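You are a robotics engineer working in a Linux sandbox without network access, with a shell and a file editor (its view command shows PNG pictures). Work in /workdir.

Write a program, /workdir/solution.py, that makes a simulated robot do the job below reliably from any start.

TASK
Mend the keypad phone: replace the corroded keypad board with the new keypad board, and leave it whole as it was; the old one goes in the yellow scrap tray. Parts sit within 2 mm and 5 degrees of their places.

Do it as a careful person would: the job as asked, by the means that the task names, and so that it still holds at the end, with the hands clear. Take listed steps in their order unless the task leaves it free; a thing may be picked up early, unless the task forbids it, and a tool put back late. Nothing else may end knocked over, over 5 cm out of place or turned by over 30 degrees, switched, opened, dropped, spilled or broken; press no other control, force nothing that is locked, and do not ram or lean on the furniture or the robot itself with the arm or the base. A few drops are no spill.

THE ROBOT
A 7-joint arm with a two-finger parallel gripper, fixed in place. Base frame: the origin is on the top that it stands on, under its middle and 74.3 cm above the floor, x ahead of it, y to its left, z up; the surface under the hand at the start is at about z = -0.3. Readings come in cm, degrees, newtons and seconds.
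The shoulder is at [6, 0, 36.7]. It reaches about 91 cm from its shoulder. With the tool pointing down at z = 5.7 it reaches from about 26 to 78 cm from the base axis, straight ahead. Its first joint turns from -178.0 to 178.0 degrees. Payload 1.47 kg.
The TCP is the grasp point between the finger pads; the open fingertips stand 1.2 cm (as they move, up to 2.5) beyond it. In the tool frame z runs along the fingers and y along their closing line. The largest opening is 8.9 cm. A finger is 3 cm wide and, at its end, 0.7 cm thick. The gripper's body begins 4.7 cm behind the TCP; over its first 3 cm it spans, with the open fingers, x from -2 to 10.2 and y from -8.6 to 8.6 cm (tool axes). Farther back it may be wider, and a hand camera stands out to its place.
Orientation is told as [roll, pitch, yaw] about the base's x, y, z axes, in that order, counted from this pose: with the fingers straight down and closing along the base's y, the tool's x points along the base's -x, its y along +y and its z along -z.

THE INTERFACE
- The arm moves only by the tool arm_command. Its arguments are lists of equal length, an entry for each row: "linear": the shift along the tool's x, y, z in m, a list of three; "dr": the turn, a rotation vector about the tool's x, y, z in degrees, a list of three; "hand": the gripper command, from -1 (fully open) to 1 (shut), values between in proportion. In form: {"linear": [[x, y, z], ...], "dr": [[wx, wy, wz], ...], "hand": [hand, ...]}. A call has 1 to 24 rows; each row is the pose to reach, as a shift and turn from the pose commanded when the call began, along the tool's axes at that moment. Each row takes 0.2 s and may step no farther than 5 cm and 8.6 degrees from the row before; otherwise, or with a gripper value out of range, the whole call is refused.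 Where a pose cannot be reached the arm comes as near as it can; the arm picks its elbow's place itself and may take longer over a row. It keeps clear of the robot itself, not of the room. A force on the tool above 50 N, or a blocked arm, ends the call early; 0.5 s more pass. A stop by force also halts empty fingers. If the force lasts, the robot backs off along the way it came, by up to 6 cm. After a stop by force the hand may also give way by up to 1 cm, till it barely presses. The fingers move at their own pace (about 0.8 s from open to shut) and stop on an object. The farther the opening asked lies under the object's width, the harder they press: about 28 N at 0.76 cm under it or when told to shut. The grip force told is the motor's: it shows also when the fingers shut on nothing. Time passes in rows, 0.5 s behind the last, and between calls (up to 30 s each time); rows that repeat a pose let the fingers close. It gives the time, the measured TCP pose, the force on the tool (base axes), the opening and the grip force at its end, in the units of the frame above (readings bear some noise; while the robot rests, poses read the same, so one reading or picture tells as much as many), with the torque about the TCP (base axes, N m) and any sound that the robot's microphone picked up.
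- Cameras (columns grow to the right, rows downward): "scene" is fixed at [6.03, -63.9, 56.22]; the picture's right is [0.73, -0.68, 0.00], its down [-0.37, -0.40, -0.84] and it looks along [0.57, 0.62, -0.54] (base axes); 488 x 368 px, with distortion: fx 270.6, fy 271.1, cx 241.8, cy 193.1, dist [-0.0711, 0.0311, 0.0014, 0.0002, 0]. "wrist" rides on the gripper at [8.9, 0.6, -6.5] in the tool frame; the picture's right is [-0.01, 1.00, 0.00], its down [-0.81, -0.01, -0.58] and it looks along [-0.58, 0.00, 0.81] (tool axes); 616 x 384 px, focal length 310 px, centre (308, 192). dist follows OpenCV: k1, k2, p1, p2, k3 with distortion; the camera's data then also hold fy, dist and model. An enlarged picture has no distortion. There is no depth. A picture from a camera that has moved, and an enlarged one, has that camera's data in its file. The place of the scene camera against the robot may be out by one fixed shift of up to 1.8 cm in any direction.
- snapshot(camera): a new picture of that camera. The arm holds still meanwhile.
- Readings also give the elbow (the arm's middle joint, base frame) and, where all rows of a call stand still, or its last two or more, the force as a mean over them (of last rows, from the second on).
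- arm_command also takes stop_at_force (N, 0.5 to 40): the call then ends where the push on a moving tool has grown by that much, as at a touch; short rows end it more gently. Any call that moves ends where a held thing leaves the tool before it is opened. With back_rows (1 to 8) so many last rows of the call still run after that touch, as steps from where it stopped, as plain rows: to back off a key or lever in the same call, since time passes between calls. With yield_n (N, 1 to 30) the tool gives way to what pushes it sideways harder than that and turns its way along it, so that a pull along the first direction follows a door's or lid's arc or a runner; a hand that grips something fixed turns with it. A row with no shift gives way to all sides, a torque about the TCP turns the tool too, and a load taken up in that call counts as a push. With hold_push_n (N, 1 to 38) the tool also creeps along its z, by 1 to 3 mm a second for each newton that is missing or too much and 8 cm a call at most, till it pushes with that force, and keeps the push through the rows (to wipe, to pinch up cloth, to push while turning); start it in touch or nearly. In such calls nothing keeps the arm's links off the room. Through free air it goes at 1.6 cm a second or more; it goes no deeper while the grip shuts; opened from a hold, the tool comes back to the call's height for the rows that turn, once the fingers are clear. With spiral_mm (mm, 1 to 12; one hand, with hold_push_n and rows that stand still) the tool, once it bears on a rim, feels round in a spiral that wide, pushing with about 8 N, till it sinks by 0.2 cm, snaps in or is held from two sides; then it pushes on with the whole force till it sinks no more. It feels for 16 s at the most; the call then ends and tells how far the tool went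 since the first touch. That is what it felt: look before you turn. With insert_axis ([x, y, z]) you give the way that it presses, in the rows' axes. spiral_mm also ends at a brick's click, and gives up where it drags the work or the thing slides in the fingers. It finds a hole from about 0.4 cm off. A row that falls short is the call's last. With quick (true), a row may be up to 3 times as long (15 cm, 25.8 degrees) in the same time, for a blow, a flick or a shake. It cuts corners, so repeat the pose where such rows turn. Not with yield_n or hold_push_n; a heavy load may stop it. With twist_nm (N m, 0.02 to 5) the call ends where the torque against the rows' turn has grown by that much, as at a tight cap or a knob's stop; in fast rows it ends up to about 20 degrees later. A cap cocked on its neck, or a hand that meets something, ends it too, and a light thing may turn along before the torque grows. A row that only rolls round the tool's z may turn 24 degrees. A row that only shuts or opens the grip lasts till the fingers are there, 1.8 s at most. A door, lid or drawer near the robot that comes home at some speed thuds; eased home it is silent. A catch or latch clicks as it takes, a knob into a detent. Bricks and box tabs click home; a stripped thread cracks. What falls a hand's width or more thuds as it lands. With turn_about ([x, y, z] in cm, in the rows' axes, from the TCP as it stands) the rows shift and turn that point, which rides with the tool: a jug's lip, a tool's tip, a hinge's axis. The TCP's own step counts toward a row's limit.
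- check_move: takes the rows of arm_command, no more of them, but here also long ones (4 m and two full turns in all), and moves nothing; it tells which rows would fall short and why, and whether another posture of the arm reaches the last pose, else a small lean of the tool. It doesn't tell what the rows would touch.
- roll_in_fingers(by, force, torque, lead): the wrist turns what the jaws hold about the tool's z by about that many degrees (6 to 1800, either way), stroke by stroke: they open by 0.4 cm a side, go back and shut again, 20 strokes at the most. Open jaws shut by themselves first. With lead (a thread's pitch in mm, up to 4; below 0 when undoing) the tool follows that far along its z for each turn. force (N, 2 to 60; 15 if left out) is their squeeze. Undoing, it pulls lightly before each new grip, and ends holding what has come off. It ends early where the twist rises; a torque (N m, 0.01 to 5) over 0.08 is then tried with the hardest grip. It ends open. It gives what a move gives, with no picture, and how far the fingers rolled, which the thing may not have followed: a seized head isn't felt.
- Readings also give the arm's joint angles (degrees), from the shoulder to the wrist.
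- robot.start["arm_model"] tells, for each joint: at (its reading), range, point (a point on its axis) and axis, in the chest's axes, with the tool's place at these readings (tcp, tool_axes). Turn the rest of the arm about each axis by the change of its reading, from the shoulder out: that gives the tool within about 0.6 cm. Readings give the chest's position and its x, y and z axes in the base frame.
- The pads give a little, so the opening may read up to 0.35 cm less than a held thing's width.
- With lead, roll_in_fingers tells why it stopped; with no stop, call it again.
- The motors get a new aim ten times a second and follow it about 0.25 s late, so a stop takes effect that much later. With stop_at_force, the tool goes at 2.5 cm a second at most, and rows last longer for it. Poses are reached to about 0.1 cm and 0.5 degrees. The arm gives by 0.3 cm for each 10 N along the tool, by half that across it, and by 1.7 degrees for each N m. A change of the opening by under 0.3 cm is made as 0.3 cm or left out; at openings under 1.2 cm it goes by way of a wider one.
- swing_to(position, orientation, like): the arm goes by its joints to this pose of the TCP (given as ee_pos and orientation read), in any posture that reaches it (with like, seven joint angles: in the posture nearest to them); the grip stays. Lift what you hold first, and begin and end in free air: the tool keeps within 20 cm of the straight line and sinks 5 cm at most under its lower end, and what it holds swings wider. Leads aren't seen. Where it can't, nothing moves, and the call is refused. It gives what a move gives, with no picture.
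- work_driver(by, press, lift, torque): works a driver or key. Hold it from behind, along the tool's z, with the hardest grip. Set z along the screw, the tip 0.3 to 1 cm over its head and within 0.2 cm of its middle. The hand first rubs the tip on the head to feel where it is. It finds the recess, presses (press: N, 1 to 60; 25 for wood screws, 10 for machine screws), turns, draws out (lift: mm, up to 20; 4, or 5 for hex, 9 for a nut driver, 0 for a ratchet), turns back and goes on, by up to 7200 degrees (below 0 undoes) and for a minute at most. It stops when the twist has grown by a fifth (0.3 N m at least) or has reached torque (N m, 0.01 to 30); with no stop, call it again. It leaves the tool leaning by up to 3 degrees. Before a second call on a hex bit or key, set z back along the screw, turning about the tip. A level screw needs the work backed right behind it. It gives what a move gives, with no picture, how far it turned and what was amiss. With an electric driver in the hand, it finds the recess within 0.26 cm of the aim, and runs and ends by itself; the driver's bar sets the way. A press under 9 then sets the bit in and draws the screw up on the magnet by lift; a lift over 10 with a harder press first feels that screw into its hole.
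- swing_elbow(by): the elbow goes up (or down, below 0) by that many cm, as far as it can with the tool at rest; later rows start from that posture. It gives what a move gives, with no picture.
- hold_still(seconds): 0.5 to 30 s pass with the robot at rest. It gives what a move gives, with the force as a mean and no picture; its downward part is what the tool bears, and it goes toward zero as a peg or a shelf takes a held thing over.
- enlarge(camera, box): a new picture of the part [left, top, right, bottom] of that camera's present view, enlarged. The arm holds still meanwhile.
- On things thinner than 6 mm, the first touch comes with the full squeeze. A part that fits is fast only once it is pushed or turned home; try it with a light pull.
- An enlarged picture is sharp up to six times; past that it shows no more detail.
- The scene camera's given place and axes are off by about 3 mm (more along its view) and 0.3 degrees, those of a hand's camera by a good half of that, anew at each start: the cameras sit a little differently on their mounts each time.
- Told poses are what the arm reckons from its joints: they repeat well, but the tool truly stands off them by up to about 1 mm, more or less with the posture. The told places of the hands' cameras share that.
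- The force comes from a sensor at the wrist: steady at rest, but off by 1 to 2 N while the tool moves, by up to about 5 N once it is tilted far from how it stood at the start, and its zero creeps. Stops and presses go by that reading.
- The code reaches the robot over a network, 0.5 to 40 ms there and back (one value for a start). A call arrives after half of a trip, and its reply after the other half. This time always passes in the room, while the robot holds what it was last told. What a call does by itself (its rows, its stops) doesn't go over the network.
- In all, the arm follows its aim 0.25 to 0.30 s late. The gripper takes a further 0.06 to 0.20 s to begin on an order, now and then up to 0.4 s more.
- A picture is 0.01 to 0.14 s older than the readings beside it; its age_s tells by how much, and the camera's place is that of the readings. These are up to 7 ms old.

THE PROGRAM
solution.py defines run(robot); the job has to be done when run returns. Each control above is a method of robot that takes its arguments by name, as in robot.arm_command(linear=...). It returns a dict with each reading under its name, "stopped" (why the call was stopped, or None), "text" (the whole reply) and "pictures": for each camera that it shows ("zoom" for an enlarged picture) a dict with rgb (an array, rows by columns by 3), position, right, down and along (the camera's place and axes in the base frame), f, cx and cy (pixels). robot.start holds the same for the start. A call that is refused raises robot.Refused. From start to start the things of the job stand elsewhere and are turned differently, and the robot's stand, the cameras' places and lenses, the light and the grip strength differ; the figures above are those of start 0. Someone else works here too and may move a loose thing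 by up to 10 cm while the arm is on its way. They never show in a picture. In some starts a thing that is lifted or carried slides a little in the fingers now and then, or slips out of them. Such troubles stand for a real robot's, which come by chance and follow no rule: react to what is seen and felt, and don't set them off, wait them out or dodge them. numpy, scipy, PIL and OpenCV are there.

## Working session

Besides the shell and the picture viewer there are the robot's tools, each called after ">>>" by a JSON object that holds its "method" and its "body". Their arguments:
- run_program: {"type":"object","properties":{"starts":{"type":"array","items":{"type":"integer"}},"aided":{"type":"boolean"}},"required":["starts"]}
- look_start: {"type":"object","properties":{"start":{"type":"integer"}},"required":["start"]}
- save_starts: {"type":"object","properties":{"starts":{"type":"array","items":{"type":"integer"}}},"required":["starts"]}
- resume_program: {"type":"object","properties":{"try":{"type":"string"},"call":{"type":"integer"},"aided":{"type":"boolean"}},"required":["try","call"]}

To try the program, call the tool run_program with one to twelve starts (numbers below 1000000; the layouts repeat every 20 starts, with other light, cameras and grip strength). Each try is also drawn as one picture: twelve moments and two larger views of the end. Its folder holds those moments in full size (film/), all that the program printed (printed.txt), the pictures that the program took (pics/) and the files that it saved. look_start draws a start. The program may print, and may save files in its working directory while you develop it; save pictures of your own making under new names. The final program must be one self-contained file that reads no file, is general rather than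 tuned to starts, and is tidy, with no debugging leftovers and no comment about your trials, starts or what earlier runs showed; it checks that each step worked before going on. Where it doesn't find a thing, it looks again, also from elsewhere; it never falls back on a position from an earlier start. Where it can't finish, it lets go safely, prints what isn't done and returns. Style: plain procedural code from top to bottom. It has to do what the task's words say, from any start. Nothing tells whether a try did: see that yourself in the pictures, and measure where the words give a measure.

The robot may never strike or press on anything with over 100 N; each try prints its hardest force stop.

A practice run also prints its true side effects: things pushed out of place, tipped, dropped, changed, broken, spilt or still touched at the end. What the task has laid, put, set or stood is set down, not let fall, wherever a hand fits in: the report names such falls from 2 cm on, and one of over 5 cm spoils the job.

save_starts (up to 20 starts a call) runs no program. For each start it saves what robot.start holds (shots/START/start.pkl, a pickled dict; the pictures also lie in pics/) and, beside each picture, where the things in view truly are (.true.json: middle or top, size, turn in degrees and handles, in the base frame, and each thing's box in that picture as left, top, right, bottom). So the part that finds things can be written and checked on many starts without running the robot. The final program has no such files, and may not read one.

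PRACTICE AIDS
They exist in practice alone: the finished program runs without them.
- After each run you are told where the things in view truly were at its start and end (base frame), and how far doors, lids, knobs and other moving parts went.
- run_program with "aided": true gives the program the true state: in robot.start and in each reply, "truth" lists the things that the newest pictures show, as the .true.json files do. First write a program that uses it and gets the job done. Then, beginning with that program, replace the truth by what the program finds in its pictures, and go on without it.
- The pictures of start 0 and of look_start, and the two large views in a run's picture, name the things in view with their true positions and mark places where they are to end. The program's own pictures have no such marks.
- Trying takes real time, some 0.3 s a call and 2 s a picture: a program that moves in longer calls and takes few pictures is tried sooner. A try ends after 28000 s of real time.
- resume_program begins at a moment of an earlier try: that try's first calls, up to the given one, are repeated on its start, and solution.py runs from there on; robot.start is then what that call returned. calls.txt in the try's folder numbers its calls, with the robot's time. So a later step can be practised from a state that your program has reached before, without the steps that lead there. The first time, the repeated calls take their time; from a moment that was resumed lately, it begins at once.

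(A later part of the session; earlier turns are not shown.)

```bash
cd /workdir && cat src/b_const.py src/d_table.py src/f_motion.py src/g_find.py
```

```text
FULL_GAP = 8.9
FINGER_WIDTH = 3.0
SHOULDER_X = 6.0
TOOL_AXES = np.diag([-1.0, 1.0, -1.0])   # the tool's axes in the upright frame used for the hand
FAINT_EDGE = 2.0                         # grey levels a pixel
TIGHT = 0.04                             # how near a fitted edge lies to the pictured one
IN_PLANE = [1, 1, 1e-3, 0.01, 0.01, 10]  # how far a fit may shift and turn a pose, axis by axis
PARALLEL = [1, 1, 0.5, 0.01, 0.01, 10]
FREE = [1, 1, 0.5, 8, 8, 10]
SHEET = 0.1                              # thickness of a board and of the dome sheet
ROLL = 76                                # a tilt that tips the earpiece onto its next face
CRUISE = 4.6                             # height of the TCP over the phone's seam between places
SHELL_SIZE = (11.2, 4.7, 0.95)
BOARD_SIZE = (10.4, 4.0, 0.3)
MAT_SIZE = (15.0, 23.0, 0.42)
TRAY_SIZE = (13.9, 8.5, 2.2)
HOLDER_BLOCKS = [(11.2, 4.7, 2.1), (14.2, 3.8, 1.8), (15.4, 7.4, 1.35), (19.4, 2.2, 0.4)]
LOOKOUT_Z = 35.0
LOOKOUTS = [(20, 36, 35), (15, 26, 35), (20, 50, 35), (0, 32, 0), (50, 38, 35), (-20, 40, 35),
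            (-20, 54, 35), (50, 52, 35), (45, 32, 0), (-45, 32, 0), (80, 36, 35)]
SEARCHES = [((-4, 0), 4.4, [0]), ((-7, -2), 4.4, [0, 14, 30]), ((-4, 0), 13, [0]),
            ((-10, 0), 4.4, [0, 20, 40]), ((0, 3), 8.5, [0, 10, 25]), ((-10, -3), 13, [0]),
            ((-4, 0), 13, [0, 20])]     # where the hand looks from, how far round, at what tilts
TRIES = 30
FEELS = [(0, 0), (0, 0), (0.05, 0), (-0.05, 0), (0, 0.05), (0, -0.05)]



# ---------------------------------------------------------------- the parts

def hold(height, x=0.0, pitch=0.0, turn=0.0, width=None):
    """A way to hold a part: where the fingertips go, their pitch and turn, and the width between
    them if that is not the part's whole width. At a steep pitch their corners bite at a low edge.
    """
    return dict(height=height, x=x, pitch=pitch, turn=turn, width=width, bite=pitch >= 20)


# Each part at its nominal size.
#   faces: its edge model and size when upright and, if it can tumble, on its other faces
#   seen: the share of its edges that shows that it is there
#   seat: its x and z in the phone; depth: how far it sinks past the tops of its guides
#   proud: how far it may stand above its seat
#   spare: its rest on the spare mat; slack: how far off its rest it may lie
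#   holds: in its seat, on its rest, and then those to try wherever else it lies
#   room, squeeze: how much wider and narrower than the held width the jaws go
#   soft: it bends, so it takes only the lightest grip
#   sink: how far the hand may go on past the part's place to feel it land
#   cruise: the least height of the TCP over the phone's seam between its seat and its rest
RIGID = dict(squeeze=0.25, soft=False, sink=0.4, proud=0.15, slack=1.2, seen=0.5, cruise=3.4)
SOFT = dict(RIGID, squeeze=0.085, soft=True)
BOARD = dict(RIGID, seat=(0, 0.3), depth=0.45, room=0.7, seen=0.4,
             holds=[hold(-0.26), hold(-0.4), hold(-0.2), hold(0.11, -0.1, 20, width=3.65),
                    hold(-0.2, 2.8), hold(-0.2, -2.8)])
PARTS = {
    "front shell": dict(
        RIGID, faces=[(shell_model(), SHELL_SIZE)], seat=(0, 0), depth=1.0, proud=0.5,
        spare=(0, 7.7), room=1.1, squeeze=0.9, cruise=4.2,
        holds=[hold(0.16, x) for x in (0, 0, 0, 2.5, -2.5)] + [hold(0.55)]),
    "keymat": dict(
        SOFT, faces=[(keymat_model(), (4.6, 3.8, 0.5))], seat=(2.75, 0.52), depth=0.3,
        spare=(-3.75, -0.33), room=0.8, sink=0.05, holds=[hold(0.2, 0.2, width=3.27)] * 5),
    "dome sheet": dict(
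        SOFT, faces=[(dome_model(), (4.6, 3.8, 0.12))], seen=0.42, seat=(2.75, 0.42), depth=0.6,
        spare=(3.75, -0.33), room=0.6, sink=-0.14, holds=[hold(0, pitch=60), hold(-0.18)] * 3),
    "display": dict(
        RIGID, faces=[(display_model(), (4.2, 3.4, 0.35))], seat=(-2.0, 0.42), depth=0.22,
        room=0.8, holds=[hold(0.05)] * 2 + [hold(0.05, x, turn=turn) for x in (0, 1.3, -1.3)
                                            for turn in (0, 90)]),
    "earpiece": dict(
        RIGID, faces=[(earpiece_model(), (0.7, 1.4, 0.35)), dark_block(0.66, 1.4, 0.35, 0.12),
                      dark_block(0.35, 1.39, 0.7, 0)], seat=(-4.64, 0.42), depth=0.2, room=0.6,
        holds=[hold(0.165, -0.25, -11)] + [hold(0.1, -0.25, -11, turn)
                                           for turn in (0, 0, 180, 90, 270)]),
    "old board": dict(BOARD, faces=[(board_model(), BOARD_SIZE)], slack=2.8),
    "new board": dict(BOARD, faces=[(np.vstack([board_model(), contacts_model()]), BOARD_SIZE)]),
}
ON_BOARD = ["earpiece", "display", "dome sheet", "keymat"]


# ---------------------------------------------------------------- moving the arm

def hand_pose(reading):
    return pose(*reading["ee_pos"], *reading["orientation"][::-1])


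def connect(robot):
    """All that is known of the arm: its commanded pose and opening, readings and camera."""
    hand = hand_pose(robot.start)
    arm = {"robot": robot, "aim": hand, "gap": robot.start["finger_gap"], "reading": robot.start,
           "load": None, "mount": relative(hand, camera_pose(robot.start["pictures"]["wrist"]))}
    arm["lens"] = look(arm)
    return arm


def bearing(frame):
    return np.degrees(np.arctan2(frame[1, 3], frame[0, 3] - SHOULDER_X))


def wrist_angle(hand):
    """About where the last joint stands for this pose of the hand."""
    return wrap(bearing(hand) - angles(hand)[0] - 180.0)


def rows_for(arm, path):
    steps = np.array([offset(arm["aim"], frame) for frame in path])
    return {"linear": (steps[:, :3] @ TOOL_AXES / 100).tolist(),
            "dr": np.degrees(steps[:, 3:] @ TOOL_AXES).tolist(),
            "hand": [float(np.clip(1 - 2 * arm["gap"] / FULL_GAP, -1, 1))] * len(path)}


def in_reach(arm, path):
    return "fall short" not in arm["robot"].check_move(**rows_for(arm, path))["text"]


def follow(arm, path, **options):
    """Run through a list of poses; tells whether the last one was reached without a stop."""
    for first in range(0, len(path), 24):
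        part = path[first:first + 24]
        reading = arm["reading"] = arm["robot"].arm_command(**rows_for(arm, part), **options)
        if "out of reach" in reading["text"]:
            brief(arm, 'REACH') #D
            arm["aim"] = hand_pose(reading)
            return False
        if reading["stopped"]:
            if 'asked' not in reading['text']: brief(arm, 'STOPPED') #D
            here = hand_pose(reading)
            near = min([arm["aim"]] + part, key=lambda frame: np.abs(frame - here).sum())
            arm["aim"] = pose(*(here - near)[:3, 3]) @ near
            return False
        arm["aim"] = part[-1]
    return True


def glide(arm, target, step=3.0, **options):
    """Move in a line, easing in and out, and turn the way that the wrist's range allows."""
    start, end = (np.r_[frame[:3, 3], angles(frame)] for frame in (arm["aim"], target))
    change = end - start
    change[3] = (bearing(target) - wrist_angle(target)
                 - bearing(arm["aim"]) + wrist_angle(arm["aim"]))
    rows = max(np.linalg.norm(change[:3]) / step, np.linalg.norm(change[3:]) / 7.0)
    shares = (1 - np.cos(np.linspace(0, np.pi, int(np.pi / 2 * rows) + 2)[1:])) / 2
    return follow(arm, [pose(*(start + share * change)) for share in shares], **options)


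def swing(arm, target):
    """Go by the joints, into the posture with the elbow up; in a line where that is refused."""
    try:
        arm["reading"] = arm["robot"].swing_to(
            position=target[:3, 3].tolist(), orientation=angles(target)[::-1].tolist(),
            like=[bearing(target), 0, 0, 110, 0, 60, wrist_angle(target)])
        arm["aim"] = target
    except arm["robot"].Refused:
        log('SWING REFUSED') #D
        glide(arm, target)


def set_gap(arm, gap):
    arm["gap"] = gap
    aim = arm["aim"]
    for _ in range(3):
        if follow(arm, [aim] * 4):
            break


def rest(arm):
    arm["reading"] = arm["robot"].hold_still(seconds=0.5)


def settle(arm, target, across=0.03, height=0.05, lean=0.4, tries=30):
    """Hop on the spot until the hand, which lands a little differently each time, is in place."""
    unloaded = np.array(arm["reading"]["ft_force"])
    glide(arm, target, step=0.6)
    limits = np.r_[across, across, height, np.radians([lean, 0.5, 0.3])]
    for attempt in range(tries):
        miss = offset(hand_pose(arm["reading"]), target)
        touching = np.linalg.norm(arm["reading"]["ft_force"] - unloaded) > 2.5
        if touching or np.all(np.abs(miss) < limits * (1 + (attempt / tries) ** 2)):
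            break
        better = target @ nudge(miss * [0.4, 0.4, 0.4, 0.25, 0.25, 0.25])
        follow(arm, [raised(better, 0.2), better, better])
        arm["aim"] = target


def touch(arm, depth, force=2.0):
    """Sink by up to this depth; tells whether the tool met something."""
    count = int(depth / 0.1) + 1
    path = [raised(arm["aim"], -depth * (row + 1) / count) for row in range(count)]
    return not follow(arm, path, stop_at_force=force)


def look(arm, points=None):
    """A view from the hand camera at rest, enlarged on these points if any are given."""
    rest(arm)
    hand = hand_pose(arm["reading"])
    if points is None:
        picture = arm["robot"].snapshot(camera="wrist")["pictures"]["wrist"]
    else:
        lens = arm["lens"]
        size = np.array(lens["free"].shape[::-1])
        pixels = project(lens, apply(lens["hand"] @ np.linalg.inv(hand), points))
        half = size / 2 * np.clip(((np.ptp(pixels, axis=0) + 20) / size).max(), 1 / 6, 0.9)
        middle = np.clip((pixels.min(0) + pixels.max(0)) / 2, half, size - half)
        box = np.r_[middle - half, middle + half].round().astype(int).tolist()
        picture = arm["robot"].enlarge(camera="wrist", box=box)["pictures"]["zoom"]
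    return make_view(picture, hand, arm["reading"]["finger_gap"], arm["mount"])


# ---------------------------------------------------------------- finding things

def corners(frame, size, margin=0.0):
    return apply(frame, [(x * (size[0] / 2 + margin), y * (size[1] / 2 + margin), z * size[2])
                         for x in (-1, 1) for y in (-1, 1) for z in (0, 1)])


def extent(model):
    return np.abs(model[:, :3]).max(0) * [2, 2, 1]


def best_matches(view, models, guesses, reach, swing, cell, count=1):
    found = [(score, frame, model) for model in models for guess in guesses
             for score, frame in search(view, model, guess, reach, swing, cell, count)]
    return sorted(found, key=lambda match: -match[0])


def hunt(arm, name, models, guess, turn, least):
    """Search from high above, from one lookout after another; gives the pose and its model."""
    lookouts = [pose(SHOULDER_X, yaw=angle) @ pose(radius, 0, LOOKOUT_Z, 180, pitch)
                for angle, radius, pitch in LOOKOUTS]
    for lookout in lookouts:
        if np.abs(lookout - arm["aim"]).max() > 1:
            glide(arm, raised(arm["aim"], LOOKOUT_Z + 3 - arm["aim"][2, 3]))
            swing(arm, lookout)
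        view = look(arm)
        under = pose(*view["camera"][:2, 3], guess[2, 3], angles(guess)[0])
        middling = models[len(models) // 2]
        for rough, frame, _ in best_matches(view, [middling], [under], 32, turn, 0.25, 3):
            if "phone" in arm and np.linalg.norm((frame - arm["phone"])[:2, 3]) < 6:
                continue
            close = look(arm, corners(frame, extent(middling), 2.5))
            score, frame, model = best_matches(close, models, [frame], 1.2, 5, 0.08)[0]
            log('hunt', name, round(rough, 2), round(score, 2), P(frame)[:4]) #D
            if score > least:
                return frame, model
    raise RuntimeError(f"the {name} was not found")


def facing(*frames):
    """No turn, or a half turn of the hand where the wrist's range calls for it at these poses."""
    return min(pose(), pose(yaw=180),
               key=lambda turn: max(162, *(abs(wrist_angle(frame @ turn)) for frame in frames)))


def camera_outward(frame):
    """The pose, turned by half where that brings the hand's camera to the far side."""
    return min(frame, frame @ pose(yaw=180), key=lambda hand: abs(wrist_angle(hand)))


def travel(arm, target, step=3.0, cruise=CRUISE):
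    """Go up, across and carefully down to a pose; tells whether it was reached."""
    phone = arm["phone"]
    twisted = abs(arm["reading"]["joint angles"][4]) > 110 and tilt(arm["aim"]) < 15
    if twisted and not arm["load"] and abs(angles(relative(arm["aim"], target))[0]) > 30:
        log('UNWIND') #D
        glide(arm, level(arm["aim"], LOOKOUT_Z))
    if arm["aim"][2, 3] > phone[2, 3] + 22:
        above = pose(*phone[:2, 3], arm["aim"][2, 3], bearing(phone) + 180)
        swing(arm, above)
        glide(arm, level(above, phone[2, 3] + 14))
    if np.linalg.norm((target - arm["aim"])[:2, 3]) > 1 or tilt(relative(arm["aim"], target)) > 15:
        for end in (arm["aim"], target):
            leg = raised(end, max(0, phone[2, 3] + cruise - end[2, 3]))
            if np.abs(leg - arm["aim"]).max() > 0.01 and not glide(arm, leg, step):
                return False
    return np.abs(target - arm["aim"]).max() < 0.01 or glide(arm, target, 0.8, stop_at_force=6)


def find_phone(arm):
    """Find the phone, and learn from it the size of the parts and how the camera is mounted."""
    sizes = [scaled(shell_model(), size) for size in np.linspace(0.91, 1.09, 7)]
    arm["phone"], model = hunt(arm, "phone", sizes, pose(z=1.8), 180, 0.78)
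    scale = extent(model)[0] / extent(shell_model())[0]
    rough = arm["phone"]
    hands = [rough @ pose(yaw=90 * quarter) for quarter in range(4)]
    views = []
    for index, hand in enumerate(sorted(hands, key=wrist_angle)):
        hand = hand @ pose(yaw=wrist_angle(hand) - np.clip(wrist_angle(hand), -140, 140))
        for height in (16, 7) if index % 2 == 0 else (7, 16):
            travel(arm, raised(hand, height))
            view = look(arm, corners(rough, extent(model), 0.5 if views else 2.0))
            guesses = [raised(rough, z) for z in ((0,) if views else np.linspace(-1.5, 1.5, 7))]
            _, found, model = best_matches(view, [model], guesses, 1.5, 4, 0.07)[0]
            rough, score = fit([view], model, found, [1, 1, 1, 0.5, 0.5, 10])
            log('cal', round(score, 2), P(rough)) #D
            view["found"] = rough
            if score > 0.5:
                views.append(view)
    if len(views) < 5:
        raise RuntimeError("the phone could not be measured")
    phone, arm["scale"], mount = calibrate(views, shell_model(), level(rough), scale, arm["mount"])
    arm["phone"] = level(phone)
    error = feel_shell(arm) - phone[2, 3]
    log('CAL', P(phone), arm["scale"], P(relative(arm["mount"], mount)), 'touch', error) #D
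    arm["mount"] = raised(mount, error)
    arm["phone"] = raised(arm["phone"], error)


def over_shell(arm):
    """Bring the fingertips just over the shell's two long edges, clear of the keys and window."""
    set_gap(arm, 3.3 * arm["scale"])
    top = SHELL_SIZE[2] * arm["scale"] + tip_length(arm["gap"])
    hand = arm["phone"] @ pose(x=-0.7 * arm["scale"], z=top) @ facing(arm["phone"])
    travel(arm, raised(hand, 1.2))
    return top


def feel_shell(arm):
    """The height of the foot of the shell on the phone, by a light touch on its top."""
    top = over_shell(arm)
    if not touch(arm, 2.2):
        raise RuntimeError("the shell was not felt where it was seen")
    rest(arm)
    brief(arm, 'felt') #D
    height = arm["reading"]["ee_pos"][2] - top
    glide(arm, raised(arm["aim"], 2))
    return height


def find_mat(arm):
    """The pose of the tops of the spare mat's rests, and how the mat is stretched."""
    sizes = np.linspace(0.925, 1.075, 5)
    models = [scaled(mat_model(), x, y) for x in sizes for y in sizes]
    mat, model = hunt(arm, "spare mat", models, raised(arm["phone"], -0.93 * arm["scale"]), 12, 0.6)
    return mat, extent(model)[:2] / extent(mat_model())[:2]


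def table_top(arm):
    return raised(arm["phone"], -2.1 * arm["scale"])


def find_tray(arm):
    """The pose of the scrap tray's floor."""
    model = scaled(tray_model(), arm["scale"])
    return raised(hunt(arm, "scrap tray", [model], table_top(arm), 90, 0.78)[0], 0.4)


def find_new_board(arm):
    """Find the board that lies outside the phone and has clean contacts."""
    model = arm["parts"]["new board"]["model"]
    return hunt(arm, "new board", [model], raised(arm["phone"], -arm["scale"]), 180, 0.68)[0]
```

```bash
cd /workdir && cat src/h_handle.py | head -420
```

```text
# ---------------------------------------------------------------- looking at parts

def parts_in(phone, scale):
    """The table of parts at the size that they have here, each at its seat in the phone."""
    parts = {}
    for name, part in PARTS.items():
        seat = phone @ pose(part["seat"][0] * scale, 0, part["seat"][1] * scale)
        faces = [dict(model=scaled(model, scale), size=np.multiply(size, scale), upright=not index)
                 for index, (model, size) in enumerate(part["faces"])]
        parts[name] = dict(part, name=name, seat=seat, at=seat, doubtful=[], faces=faces,
                           **faces[0])
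    parts["dome sheet"]["perch"] = parts["display"]["seat"] @ pose(0.7, 0, 0.35 * scale)
    parts["earpiece"]["perch"] = parts["display"]["seat"] @ pose(0, 1.1, 0, -90)
    return parts


def apart(part, frame, other):
    """How far the corners of a part lie apart at two poses, sideways and in height."""
    change = corners(relative(frame, other), part["size"]) - corners(pose(), part["size"])
    return np.hypot(change[:, 0], change[:, 1]).max(), np.abs(change[:, 2]).max()


def sighting(part, frame, score):
    """A copy of a part at a pose where it seems to lie.

    A plain face counts for less than the upright one, and an empty seat looks too much like it.
    """
    if not part["upright"]:
        score *= 0.85 * (np.hypot(*(frame - part["seat"])[:2, 3]) > 0.3)
    return dict(part, at=frame, score=score)


def best_first(sightings):
    return sorted(sightings, key=lambda seen: -seen["score"])


def measure(views, part, guess, reach, bows=(0,), others=()):
    """A part's pose near a guess, and its score. What the views cannot tell is kept as guessed."""
    cell = 0.03 if part["size"][0] < 6 else 0.05
    matches = [(*fit(views, model, frame, PARALLEL if views[1:] else IN_PLANE), model)
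               for model in (bowed(part["model"], bow) for bow in bows)
               for _, frame in search(views[-1], model, guess, reach, 8, cell, 3)]
    matches.sort(key=lambda match: -match[1])
    plain, plain_score, model = matches[0]
    starts = [(model, frame) for frame, _, model in matches[:3]] + [(model, at) for at in others]
    free, free_score = max((fit(views, *start, FREE) for start in starts), key=lambda got: got[1])
    log('  measure', part['name'], len(views), P(relative(guess, plain))[:4], round(plain_score, 2), 'free', P(relative(guess, free)), round(free_score, 2), 'bow', round((model - part['model']).max(), 2)) #D
    differs = max(apart(part, plain, free)) > 0.1 or tilt(relative(plain, free)) > 4.5
    if differs and free_score > plain_score + (0.06 if part["size"][0] > 2 else 0.12):
        return free, free_score
    return plain, plain_score


def inspect(arm, part):
    """Look closely, from three places, at where a part is thought to lie; gives a sighting."""
    tag(part['name'].split()[-1] + '_insp') #D
    guess = part["at"]
    over = level(guess, max(guess[2, 3] + 5.5, arm["phone"][2, 3] + CRUISE)) @ facing(guess)
    inward = -np.sign(relative(arm["phone"], over)[1, 3] + 3)
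    aside = pose(*(5 * inward * arm["phone"][:3, 1])) @ over
    views = []
    for hand in (over, aside, over @ pose(x=4 if part["size"][0] > 2 else 6)):
        travel(arm, hand)
        if arm["gap"] < part["size"][1] - 0.2:
            set_gap(arm, part["size"][1] + 1)
        views.append(look(arm, corners(guess, part["size"], 0.8)))
    faces = [dict(part, portrait=views[0], **face) for face in part["faces"]]
    found = [sighting(face, *measure(views, face, level(guess), 0.8, others=[guess]))
             for face in faces]
    return found[0] if found[0]["score"] > part["seen"] + 0.12 else best_first(found)[0]


def glance(arm, part, guess):
    """A part's pose and score near a guess, as seen from where the hand is."""
    return measure([look(arm, corners(guess, part["size"], 0.8))], part, guess, 0.5)


def in_hand(arm, part, held):
    """How a part sits between the jaws, given how it should; None if it is not seen there."""
    places = (hand_pose(arm["reading"]) @ held, part["at"])
    view = look(arm, np.vstack([corners(place, part["size"], 0.6) for place in places]))
    bows = np.arange(0, 0.43, 0.06) if part["soft"] else (0,)
    frame, score = measure([view], part, view["hand"] @ held, 0.5, bows)
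    left_below = fit([view], part["model"], part["at"], IN_PLANE)[1] if part["soft"] else 0
    log('   below', round(left_below, 2)) #D
    if score < max(0.36, 1.25 * left_below) or not jaws_fit(arm, part):
        return None
    seen = relative(view["hand"], frame)
    turn = pose(yaw=90 * round(angles(seen)[0] / 90))
    return pose(seen[0, 3], 0, seen[2, 3], 0, angles(seen @ turn.T)[1]) @ turn


def features(rgb, valid):
    """The pixels of a picture's distinctive spots, and their descriptors."""
    finder = cv2.SIFT_create(contrastThreshold=0.02)
    spots, marks = finder.detectAndCompute(rgb.mean(2).astype(np.uint8), valid.astype(np.uint8))
    return np.reshape([spot.pt for spot in spots], (-1, 2)), marks


def pattern_of(board):
    """The distinctive spots on a board that has just been inspected, in its own frame."""
    image, valid = plan_view(board["portrait"], board["at"] @ pose(z=SHEET, roll=180), 6, 0.03)
    pixels, marks = features(image, valid)
    points = (pixels - len(image) // 2) * [0.03, -0.03]
    inside = np.all(np.abs(points) < board["size"][:2] / 2 - 0.1, 1)
    return points[inside], marks[inside]


def recognise(arm, board, reach):
    """Know a board by its pattern, however it is tilted; gives a list of one sighting or none."""
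    view = look(arm, corners(level(board["at"]), board["size"], reach))
    for other in (arm["parts"]["old board"], arm["parts"]["new board"]):
        if other is not board:
            outer = project(view, corners(other["at"], other["size"])).astype(np.int32)
            cv2.fillConvexPoly(view["free"], cv2.convexHull(outer), 0.0)
    points, known = board["pattern"]
    pixels, marks = features(view["rgb"], view["free"])
    twins = cv2.BFMatcher().knnMatch(known, marks, 2) if min(len(points), len(pixels)) > 1 else []
    pairs = np.array([(points[first.queryIdx], pixels[first.trainIdx] - view["centre"])
                      for first, second in twins if first.distance < 0.8 * second.distance])
    if len(pairs) >= 10:
        pairs = pairs[cv2.findHomography(pairs[:, 1], pairs[:, 0], cv2.RANSAC, 0.1)[1][:, 0] > 0]
    log('  recognise', len(points), len(pairs)) #D
    if len(pairs) < 10:
        return []
    solved, turn, shift = cv2.solvePnP(np.c_[pairs[:, 0], np.zeros(len(pairs))],
                                       pairs[:, 1] / view["f"], np.eye(3), None)
    frame = view["camera"] @ nudge(np.r_[shift[:, 0], turn[:, 0]]) @ pose(z=-SHEET)
    return [sighting(board, frame, 1.0)] if solved else []


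def along_sight(view, frame, z):
    """A pose shifted to another height along a view's line of sight."""
    ray = (view["camera"] - frame)[:3, 3]
    return pose(*(ray * (z - frame[2, 3]) / ray[2])) @ frame


def candidates(arm, part, reach, slopes):
    """The likeliest sightings of a part within a reach of its last place, from high above."""
    length = part["size"].max()
    tiles = int(np.ceil(reach / (3 + length)))
    ticks = (2 * np.arange(tiles) + 1) * reach / tiles - reach
    slopes = slopes if length > 2 else [0]
    leans = [pose(yaw=way) @ pose(pitch=slope) @ pose(yaw=-way)
             for slope in slopes for way in range(0, 360, 45 if slope else 360)]
    heights = np.linspace(0.2, 2.5, int(2 + length / 4)) if slopes == [0] else (0.6, 2.0)
    found = []
    for x, y in itertools.product(ticks, ticks):
        tile = level(part["at"], table_top(arm)[2, 3]) @ pose(x, y)
        view = look(arm, corners(tile, (length, length, 2), reach / tiles))
        planes = [raised(tile, height) @ lean for height in heights for lean in leans]
        for face in part["faces"]:
            matches = best_matches(view, [face["model"]], planes, reach / tiles + 0.3,
                                   180 if length > 2 else 90, 0.025 + 0.012 * length, 2)
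            found += [sighting(dict(part, **face), frame, score) for score, frame, _ in matches]
    kept = []
    for seen in best_first(found):
        seen["at"] = along_sight(view, seen["at"], tile[2, 3] + 1.5)
        if len(kept) < 5 and all(distance(seen["at"], other["at"]) > 0.8 for other in kept):
            log('  candidate', seen['upright'], seen['size'][2].round(1), round(seen['score'], 2), P(seen['at'])) #D
            kept.append(seen)
    return kept


def triangulate(arm, sightings):
    """Refine what has been sighted from here by a second look from aside."""
    looks = []
    for hand in (arm["aim"], pose(*(-7 * arm["phone"][:3, 1])) @ arm["aim"]):
        travel(arm, hand)
        looks.append([look(arm, corners(seen["at"], seen["size"], 1.2)) for seen in sightings])
    found = []
    for seen, *views in zip(sightings, *looks):
        fits = []
        for face, height in itertools.product(seen["faces"], np.linspace(0, 3.5, 8)):
            start = along_sight(views[0], seen["at"], table_top(arm)[2, 3] + height)
            start = fit(views, face["model"], start, FREE, 0.35)[0]
            fits.append(sighting(dict(seen, **face), *fit(views, face["model"], start, FREE)))
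        found.append(best_first(fits)[0])
        log('  triangulated', found[-1]['upright'], found[-1]['size'][2].round(1), P(found[-1]['at']), round(found[-1]['score'], 2)) #D
    return best_first(seen for seen in found if seen["score"] > 0.7 * seen["seen"]
                      and -0.8 < (seen["at"] - table_top(arm))[2, 3] < 4.5)


def seek(arm, part):
    """Look round, from several places, for a part that has been moved or has fallen."""
    x, y = relative(arm["phone"], part["at"])[:2, 3]
    over = camera_outward(arm["phone"] @ pose(x, min(y, 2), 20))
    found = [sighting(part, part["at"], 0.0)]
    for index, (vantage, reach, slopes) in enumerate(SEARCHES):
        tag(part['name'].split()[-1] + '_seek') #D
        travel(arm, over @ pose(*vantage))
        set_gap(arm, FULL_GAP)
        known = "pattern" in part
        rough = recognise(arm, part, reach) if known else candidates(arm, part, reach, slopes)
        sure = part["seen"] + (0 if known else 0.2 - 0.025 * index)
        for seen in triangulate(arm, rough):
            if index > 2 or all(distance(seen["at"], place) > 0.5 for place in part["doubtful"]):
                found = best_first(found + [inspect(arm, seen)])
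                if found[0]["score"] > sure:
                    break
        if found[0]["score"] > sure:
            return found[0]
    raise RuntimeError(f"the {part['name']} was not found")


def locate(arm, part):
    """Bring a part's pose up to date."""
    seen, least = inspect(arm, part), part["seen"]
    log('LOCATE', part['name'], P(relative(part['at'], seen['at'])), round(seen['score'], 2), seen['upright'], seen['size'][2].round(1)); show_truth(part['name'].split()[-1]) #D
    if seen["score"] > 0.6 * least and apart(part, seen["at"], part["at"])[0] > 0.5:
        seen, least = inspect(arm, seen), least + 0.1
    if seen["score"] < least:
        seen = seek(arm, part)
        log('SOUGHT', part['name'], P(seen['at']), round(seen['score'], 2), seen['upright'], seen['size'][2].round(1)); show_truth(part['name'].split()[-1]) #D
    rise = (seen["at"] - part["at"])[2, 3]
    part.update(seen)
    if tilt(part["at"]) < 1 and abs(rise) < 0.15:
        part["at"] = raised(part["at"], -rise / 2)
    if part["name"].endswith("board"):
        part["pattern"] = pattern_of(part)


# ---------------------------------------------------------------- moving parts

def jaws_fit(arm, part):
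    """Whether the opening and the grip force are those of a hold on this part."""
    spare = arm["reading"]["finger_gap"] - part["width"]
    if part["soft"]:
        return -0.2 < spare < 0.08 and arm["reading"]["grasp_force"] < 8
    return abs(spare) < 0.1


def behind_corner(gap, pitch):
    """The hand's pose at this pitch, from the lower corners of the fingertips."""
    return pose(pitch=pitch) @ pose(-FINGER_WIDTH / 2 * np.sign(pitch), 0, tip_length(gap))


def place_of(part):
    """The name of the place that a part lies near, or None if it lies astray."""
    return next((place for place in ("seat", "rest", "perch")
                 if place in part and distance(part["at"], part[place]) < 1.2), None)


def lies_at(part, place):
    sideways, height = apart(part, part[place], part["at"])
    if place == "seat":
        turn = np.degrees(np.linalg.norm(offset(part["seat"], part["at"])[3:]))
        return part["upright"] and sideways < 0.15 and height < part["proud"] and turn < 4
    return part["upright"] and sideways < part["slack"] and height < 0.5


def within(frame, size, points):
    return np.all(np.abs(apply(np.linalg.inv(frame), points)[:, :2]) < np.divide(size[:2], 2), 1)


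def ground(arm, part, points):
    """The height, under some points, of what is known to stand on the table beside a part."""
    table, scale = table_top(arm), arm["scale"]
    blocks = [(table, np.multiply(size, scale)) for size in HOLDER_BLOCKS]
    blocks += [(level(arm["mat"], table[2, 3]), MAT_SIZE)]
    blocks += [(other["at"], other["size"]) for other in arm["parts"].values()
               if other is not part and place_of(other) == "rest"]
    tops = [within(frame, size, points) * (frame[2, 3] - table[2, 3] + size[2])
            for frame, size in blocks]
    tray, size = arm["parts"]["old board"]["rest"], np.multiply(TRAY_SIZE, scale)
    rim = within(tray, size, points) & ~within(tray, size - 1.2, points)
    return table[2, 3] + np.max(tops + [rim * size[2]], 0)


def crowding(arm, part, frame, margin):
    """How much stands in the way within a margin round a part, were it to lie at this pose."""
    ticks = np.linspace(-1, 1, 25)
    grid = np.array([(x, y, 0) for x in ticks for y in ticks])
    points = apply(level(frame), grid * (part["size"] / 2 + margin))
    return np.mean(ground(arm, part, points) > frame[2, 3] + 0.25)


def clearance(arm, part, grip):
    """How far the fingers, opened for a grip, stay above what is under them."""
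    half, tip = (grip["width"] + part["room"]) / 2, tip_length(grip["width"])
    points = apply(grip["hand"], [(x, side * (half + y), z - tip) for side in (-1, 1)
                                  for x in np.linspace(-1.5, 1.5, 7)
                                  for y, z in ((0, 0), (0.35, 0), (0.7, 0), (1.2, 1.4))])
    return (points[:, 2] - ground(arm, part, points)).min()


def plan_grip(arm, part, frame, way, goal):
    """A way to hold a part at a pose, with the hand's pose and the place where it then goes.

    A part that is held unfit for its goal goes to its perch, to be gripped anew. The pads are
    rounded at their ends, and the more they lean, the sharper are their lower corners: so a bite
    leans as steeply as the arm's reach allows.
    """
    if "perch" in part and goal != "on edge" and (way["bite"] or not part["upright"]):
        goal = "perch"
    elif way["turn"]:
        goal = "rest"
    across = 0 if way["turn"] % 180 else 1
    width = way["width"] * arm["scale"] if way["width"] else part["size"][across]
    spot = frame @ pose(yaw=way["turn"]) @ pose(way["x"], 0, way["height"])
    move = part[goal] @ np.linalg.inv(part["at"])
    hand = spot @ behind_corner(width, way["pitch"]) @ facing(spot, move @ spot)
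    hand = hand @ pose(yaw=180 * (angles(hand)[1] < -22))
    for share in (1, 0.85, 0.7, 0.5) if way["bite"] else ():
        hand = camera_outward(spot) @ behind_corner(width, share * way["pitch"])
        if in_reach(arm, [raised(end, rise) for end in (hand, move @ hand) for rise in (2, 0)]):
            log('   lean', share) #D
            break
    return dict(way, hand=hand, width=width, goal=goal)


def grips_to_try(arm, part, goal):
    """The grips that may suit a part as it lies, the likeliest first."""
    in_seat, on_rest, *others = part["holds"]
    place, frame = place_of(part), part["at"]
    usual = []
    if place and part["upright"]:
        way = in_seat if place == "seat" else on_rest
        usual = [plan_grip(arm, part, level(frame, part["seat"][2, 3]) if way["bite"] else frame,
                           way, goal)]
        if part["soft"] or lies_at(part, place):
            return usual * TRIES
    if len(part["faces"]) > 1:
        frame = level(frame @ pose(z=part["size"][2] - 0.2)) @ pose(z=-0.15)
    grips = [plan_grip(arm, part, frame, way, goal) for way in others]
    log('   clearances', [round(clearance(arm, part, grip), 2) for grip in grips]) #D
    grips = [grip for grip in grips if clearance(arm, part, grip) > -0.3 and tilt(frame) < 40]
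    return usual + sorted(grips, key=lambda grip: -min(-0.05, clearance(arm, part, grip)))


def aim_bite(arm, part, hand, height):
    """Centre a bite by another look with the hand leaning, and set its depth by a touch."""
    seen, score = glance(arm, part, part["at"])
    if score > part["seen"] and distance(seen, part["at"]) < 0.3:
        shift = pose(*(seen - part["at"])[:2, 3])
        hand, part["at"] = shift @ hand, shift @ part["at"]
    set_gap(arm, 1.0)
    glide(arm, raised(hand, 1.0), 0.4)
    touch(arm, 1.5)
    rest(arm)
    longer = (tip_length(1.0) - tip_length(part["width"])) * hand[2, 2]
    error = arm["reading"]["ee_pos"][2] - longer - hand[2, 3] - (SHEET - height)
    log('   top', round(error, 3)) #D
    glide(arm, raised(hand, 1.5), 0.4)
    return raised(hand, np.clip(error, -0.2, 0.2))


def rehearse_grip(arm, wide, narrow):
    """The jaws stop in steps that shift at each full opening: find steps that suit a soft part."""
    for attempt in range(30):
        set_gap(arm, wide)
        set_gap(arm, narrow)
        if abs(arm["reading"]["finger_gap"] - narrow) < 0.018 + 0.002 * attempt:
            break
        set_gap(arm, FULL_GAP - 0.13 * (attempt % 15))
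    log('  rehearsed', attempt, round(narrow, 3), arm["reading"]["finger_gap"]) #D


def let_go(arm, depth=0.0):
    """Lower what is held by up to this depth until it lands, open the jaws and rise."""
    if depth > 0:
        touch(arm, depth, 1.5)
    set_gap(arm, arm["load"]["width"] + 0.45)
    arm["load"] = None
    glide(arm, raised(arm["aim"], 1.5), 0.4)


def lift_off_pins(arm):
    """Raise a gripped part a little; tells whether the board and its display stayed down."""
    display = arm["parts"]["display"]
    before, first_score = glance(arm, display, display["at"])
    for _ in range(2):
        glide(arm, raised(arm["aim"], 0.33), 0.1)
        if first_score > 0.6:
            after, score = glance(arm, display, before)
            if score < 0.7 * first_score or apart(display, before, after)[1] > 0.15:
                log('  BOARD CAME UP'); show_truth('keypad board') #D
                return False
    return True


def pick(arm, part, grip, misses=0):
    """Grip a part and lift it clear; gives its pose in the hand, or None if that failed."""
    tag(part['name'].split()[-1] + '_pick') #D
    hand, bite, part["width"] = grip["hand"], grip["bite"], grip["width"]
    wide, narrow = part["width"] + part["room"], part["width"] - part["squeeze"]
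    if not travel(arm, raised(hand, 1.5)):
        return None
    if bite:
        hand = aim_bite(arm, part, hand, grip["height"])
    hand = raised(hand, (0, -0.02, 0.02)[misses % 3])
    if part["soft"]:
        rehearse_grip(arm, wide, narrow)
    set_gap(arm, wide + 0.03 * abs(angles(hand)[2]))
    settle(arm, raised(hand, 1.0), 0.05, 0.1)
    if touch(arm, 0.9, 4.0):
        brief(arm, 'BLOCKED') #D
        glide(arm, raised(hand, 1.5), 0.4)
        return None
    settle(arm, hand, 0.025, 0.02, 0.25)
    log('   miss', P(relative(hand, hand_pose(arm['reading']))), arm['reading']['joint angles']) #D
    set_gap(arm, narrow)
    arm["load"] = part
    brief(arm, f"grip {part['width'] - arm['reading']['finger_gap']:.3f} {arm['reading']['ee_pos'][2] - hand[2, 3]:.3f}") #D
    held = relative(hand_pose(arm["reading"]), part["at"])
    on_pins = part["soft"] and distance(part["seat"], part["at"]) < 1
    binds = on_pins and bite and arm["reading"]["grasp_force"] > 0.75 + 0.2 * misses
    if jaws_fit(arm, part) and not binds and (not on_pins or lift_off_pins(arm)):
        glide(arm, raised(hand, 1.1), 0.2)
        held = in_hand(arm, part, held)
        brief(arm, 'up'); show_truth(part['name'].split()[-1]) #D
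        if held is not None and not (on_pins and tilt(hand @ held) > 8.5):
            return held
    log('  PICK FAILED', part['name'], 'bite' * bool(bite), 'binds' * bool(binds)) #D
    let_go(arm, arm["aim"][2, 3] - hand[2, 3])
    return None
```

```bash
cd /workdir && cat src/h_handle.py | tail -n +421; cat src/i_run.py
```

```text
def put(arm, part, held, goal):
    """Set a held part down and let it go. In its seat, feel about until it goes all the way."""
    tag(part['name'].split()[-1] + '_put') #D
    target, hover = part[goal], part["depth"] + 0.15
    cruise = part["cruise"] if place_of(part) else CRUISE
    for shift in FEELS:
        if not travel(arm, raised(target @ np.linalg.inv(held), hover + 0.4), 1.5, cruise):
            log('  CARRY STOPPED'); show_truth(part['name'].split()[-1]) #D
            slipped = "left the tool" in arm["reading"]["text"]
            carried = hand_pose(arm["reading"]) @ held
            part["at"] = level(carried, table_top(arm)[2, 3] + 0.4)
            if not slipped or in_hand(arm, part, held) is None:
                return let_go(arm, 0 if slipped else carried[2, 3] - table_top(arm)[2, 3])
            continue
        part["at"] = target
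        seen = in_hand(arm, part, held)
        held = held if seen is None else seen
        if seen is None: log('  UNSEEN'); show_truth(part['name'].split()[-1]) #D
        above = raised(target @ pose(*shift) @ np.linalg.inv(held), hover)
        settle(arm, above, 0.02 if goal == "seat" or part["soft"] and goal == "perch" else 0.1)
        log('   hover', P(relative(target, hand_pose(arm['reading']) @ held)), arm['reading']['joint angles']) #D
        touch(arm, hover + part["sink"], 1.5)
        brief(arm, 'down') #D
        rest(arm)
        height = relative(target, hand_pose(arm["reading"]) @ held)[2, 3]
        log('   at', P(relative(target, hand_pose(arm["reading"]) @ held))) #D
        if seen is None or goal != "seat" or height < part["depth"] / 2 or not jaws_fit(arm, part):
            break
    return let_go(arm)


def drag(arm, part):
    """Draw a part a little way downhill or into the open, under the shut fingertips' corners."""
    frame = part["at"]
    ways = [pose(yaw=yaw)[:3, 0] for yaw in range(0, 360, 15)]
    if tilt(frame) > 4:
        way = max(ways, key=lambda way: way @ frame[:3, 2])
    else:
        way = min(ways, key=lambda way: sum(crowding(arm, part, pose(*(2.4 * way)) @ frame, margin)
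                                            for margin in (0, 0.5, 1, 2)))
    ahead = pose(*apply(frame, [0, 0, part["size"][2]]), np.degrees(np.arctan2(way[1], way[0])))
    log('DRAG', part['name'], P(ahead)) #D
    part["doubtful"].append(frame)
    set_gap(arm, 0.3)
    travel(arm, raised(ahead @ behind_corner(0.3, -11) @ facing(ahead), 1.0))
    for _ in range(4):
        if touch(arm, 1.6):
            pressed = raised(arm["aim"], -0.15)
            follow(arm, [pose(*(length * way)) @ pressed for length in (0, 0, 0.2, 0.4, 0.6)],
                   stop_at_force=12)
            brief(arm, 'dragged') #D
            part["at"] = pose(*(0.55 * way)) @ part["at"]
        glide(arm, raised(arm["aim"], 0.6), 0.4)


def roll_over(arm, part):
    """Tip a part that has tumbled onto its next face, by taking it leaning and straightening up."""
    length, _, height = part["size"]
    middle = (length * np.sin(np.radians(ROLL)) + height * np.cos(np.radians(ROLL))) / 2
    part["on edge"] = part["perch"] @ pose(z=middle, pitch=-ROLL) @ pose(z=-height / 2)
    part["at"] = level(part["at"], part["perch"][2, 3])
    log('ROLL') #D
    grip = plan_grip(arm, part, part["at"], hold(0.11, pitch=ROLL - 12), "on edge")
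    held = pick(arm, part, dict(grip, bite=False))
    if held is not None:
        put(arm, part, held, "on edge")
        part["at"] = part["perch"]


def transfer(arm, part, goal):
    """Move a part to its seat or its rest, trying again until it is seen to lie there."""
    checkpoint(arm, part['name'] + '_' + goal) #D
    misses = 0
    for attempt in range(TRIES):
        if part["soft"] and attempt % 4 == 3:
            check_board(arm)
        locate(arm, part)
        log('TRANSFER', part['name'], goal, attempt, P(relative(part[goal], part["at"])), lies_at(part, goal)) #D
        if lies_at(part, goal):
            return
        grips = grips_to_try(arm, part, goal)
        if not part["upright"] and apart(part, part["perch"], part["at"])[0] < 0.4:
            roll_over(arm, part)
        elif misses >= len(grips):
            drag(arm, part)
            misses = 0
        else:
            held = pick(arm, part, grips[misses], misses)
            if held is not None:
                put(arm, part, held, grips[misses]["goal"])
            misses = misses + 1 if held is None else 0
    raise RuntimeError(f"the {part['name']} could not be put in its place")


def seat_board(arm):
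    """See to it that the board lies in its seat, and take the seats on it from how it lies."""
    board = arm["board"]
    transfer(arm, board, "seat")
    for name in ON_BOARD:
        x, z = np.subtract(PARTS[name]["seat"], BOARD["seat"]) * arm["scale"]
        arm["parts"][name]["seat"] = level(board["at"]) @ pose(x, 0, z)


def check_board(arm):
    """Once the board is covered, the display on it tells whether it has left its seat."""
    display = inspect(arm, arm["parts"]["display"])
    log('CHECK', P(relative(display['seat'], display['at'])), round(display['score'], 2)) #D
    if display["score"] > display["seen"] and not lies_at(display, "seat"):
        arm["board"]["faces"] = arm["parts"]["old board"]["faces"]
        seat_board(arm)


# ---------------------------------------------------------------- the job

def survey(arm):
    """Find the phone, the spare mat, the scrap tray and the new board."""
    find_phone(arm)
    parts = arm["parts"] = parts_in(arm["phone"], arm["scale"])
    arm["mat"], arm["stretch"] = find_mat(arm)
    parts["old board"]["rest"] = find_tray(arm)
    parts["new board"]["at"] = find_new_board(arm)
    locate(arm, parts["new board"])
    parts["new board"]["rest"] = parts["new board"]["at"]


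def rest_for(arm, part):
    """A part's own rest on the spare mat, or else the nearest clear spot in front of the phone."""
    if "spare" in part:
        return arm["mat"] @ pose(*(part["spare"] * arm["stretch"]))
    nearest = -7.5 if part["name"] == "earpiece" else -12.5
    spots = [table_top(arm) @ pose(x, nearest - y) for y in (0, 3, 6) for x in (-5, -6.5, -2, 1, 4)]
    return min(spots, key=lambda spot: crowding(arm, part, spot, 2.2))


def take_apart(arm):
    """Lay aside the front shell and all that sits on the old board."""
    parts = arm["parts"]
    arm["board"] = parts["old board"]
    for name in ["front shell"] + ON_BOARD[::-1]:
        if name in arm.get('skip', ()): continue #D
        parts[name]["rest"] = rest_for(arm, parts[name])
        transfer(arm, parts[name], "rest")
        arm["mat"] = level(arm["mat"], parts["front shell"]["at"][2, 3])


def scrap_board(arm):
    """Lay the old board in the tray, and again if the tray has been moved meanwhile."""
    board = arm["parts"]["old board"]
    for _ in range(5):
        board["rest"] = find_tray(arm)
        if lies_at(board, "rest"):
            return
        transfer(arm, board, "rest")
    raise RuntimeError("the old board is not in the scrap tray")


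def rebuild(arm):
    """Seat the new board and the parts on it, then check those that still show once more."""
    arm["board"] = arm["parts"]["new board"]
    for name in ON_BOARD:
        if name != "keymat":
            seat_board(arm)
        transfer(arm, arm["parts"][name], "seat")
    check_board(arm)
    for name in ("earpiece", "display", "keymat"):
        transfer(arm, arm["parts"][name], "seat")


def close_shell(arm):
    """Put the shell on and press it, harder each time, until it stands as low as at the start."""
    shell = arm["parts"]["front shell"]
    transfer(arm, shell, "seat")
    checkpoint(arm, 'press') #D
    for force in (12, 20, 28, 35, 40, 40):
        over_shell(arm)
        touch(arm, 2.2, 2.0)
        touch(arm, 2.2, force)
        brief(arm, 'press') #D
        glide(arm, raised(arm["aim"], 2.5), 0.4)
        proud = feel_shell(arm) - arm["phone"][2, 3]
        locate(arm, shell)
        log('SHELL', force, proud, P(relative(shell['seat'], shell['at']))) #D
        if proud < 0.06 and max(apart(shell, shell["seat"], shell["at"])) < 0.15:
            return
    raise RuntimeError("the front shell did not snap shut")


def run(robot):
    steps = [("find the things", survey), ("take the phone apart", take_apart),
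             ("scrap the old board", scrap_board), ("rebuild it on the new board", rebuild),
             ("close the shell", close_shell)]
    arm = connect(robot)
    if '_STATE' in globals(): arm, steps = restore(robot), steps[_STATE['_step']:] #D
    try:
        while steps:
            _N['step'] = 5 - len(steps) #D
            steps[0][1](arm)
            steps.pop(0)
        print("The phone is mended and the corroded board is in the scrap tray.")
    except (RuntimeError, robot.Refused) as problem:
        print(f"Stopped: {problem}. Not done: {', '.join(name for name, _ in steps)}.")
        if arm["load"]:
            let_go(arm, arm["aim"][2, 3] - tip_length(arm["gap"]) - table_top(arm)[2, 3])
    glide(arm, raised(arm["aim"], min(15, LOOKOUT_Z - arm["aim"][2, 3])))
```

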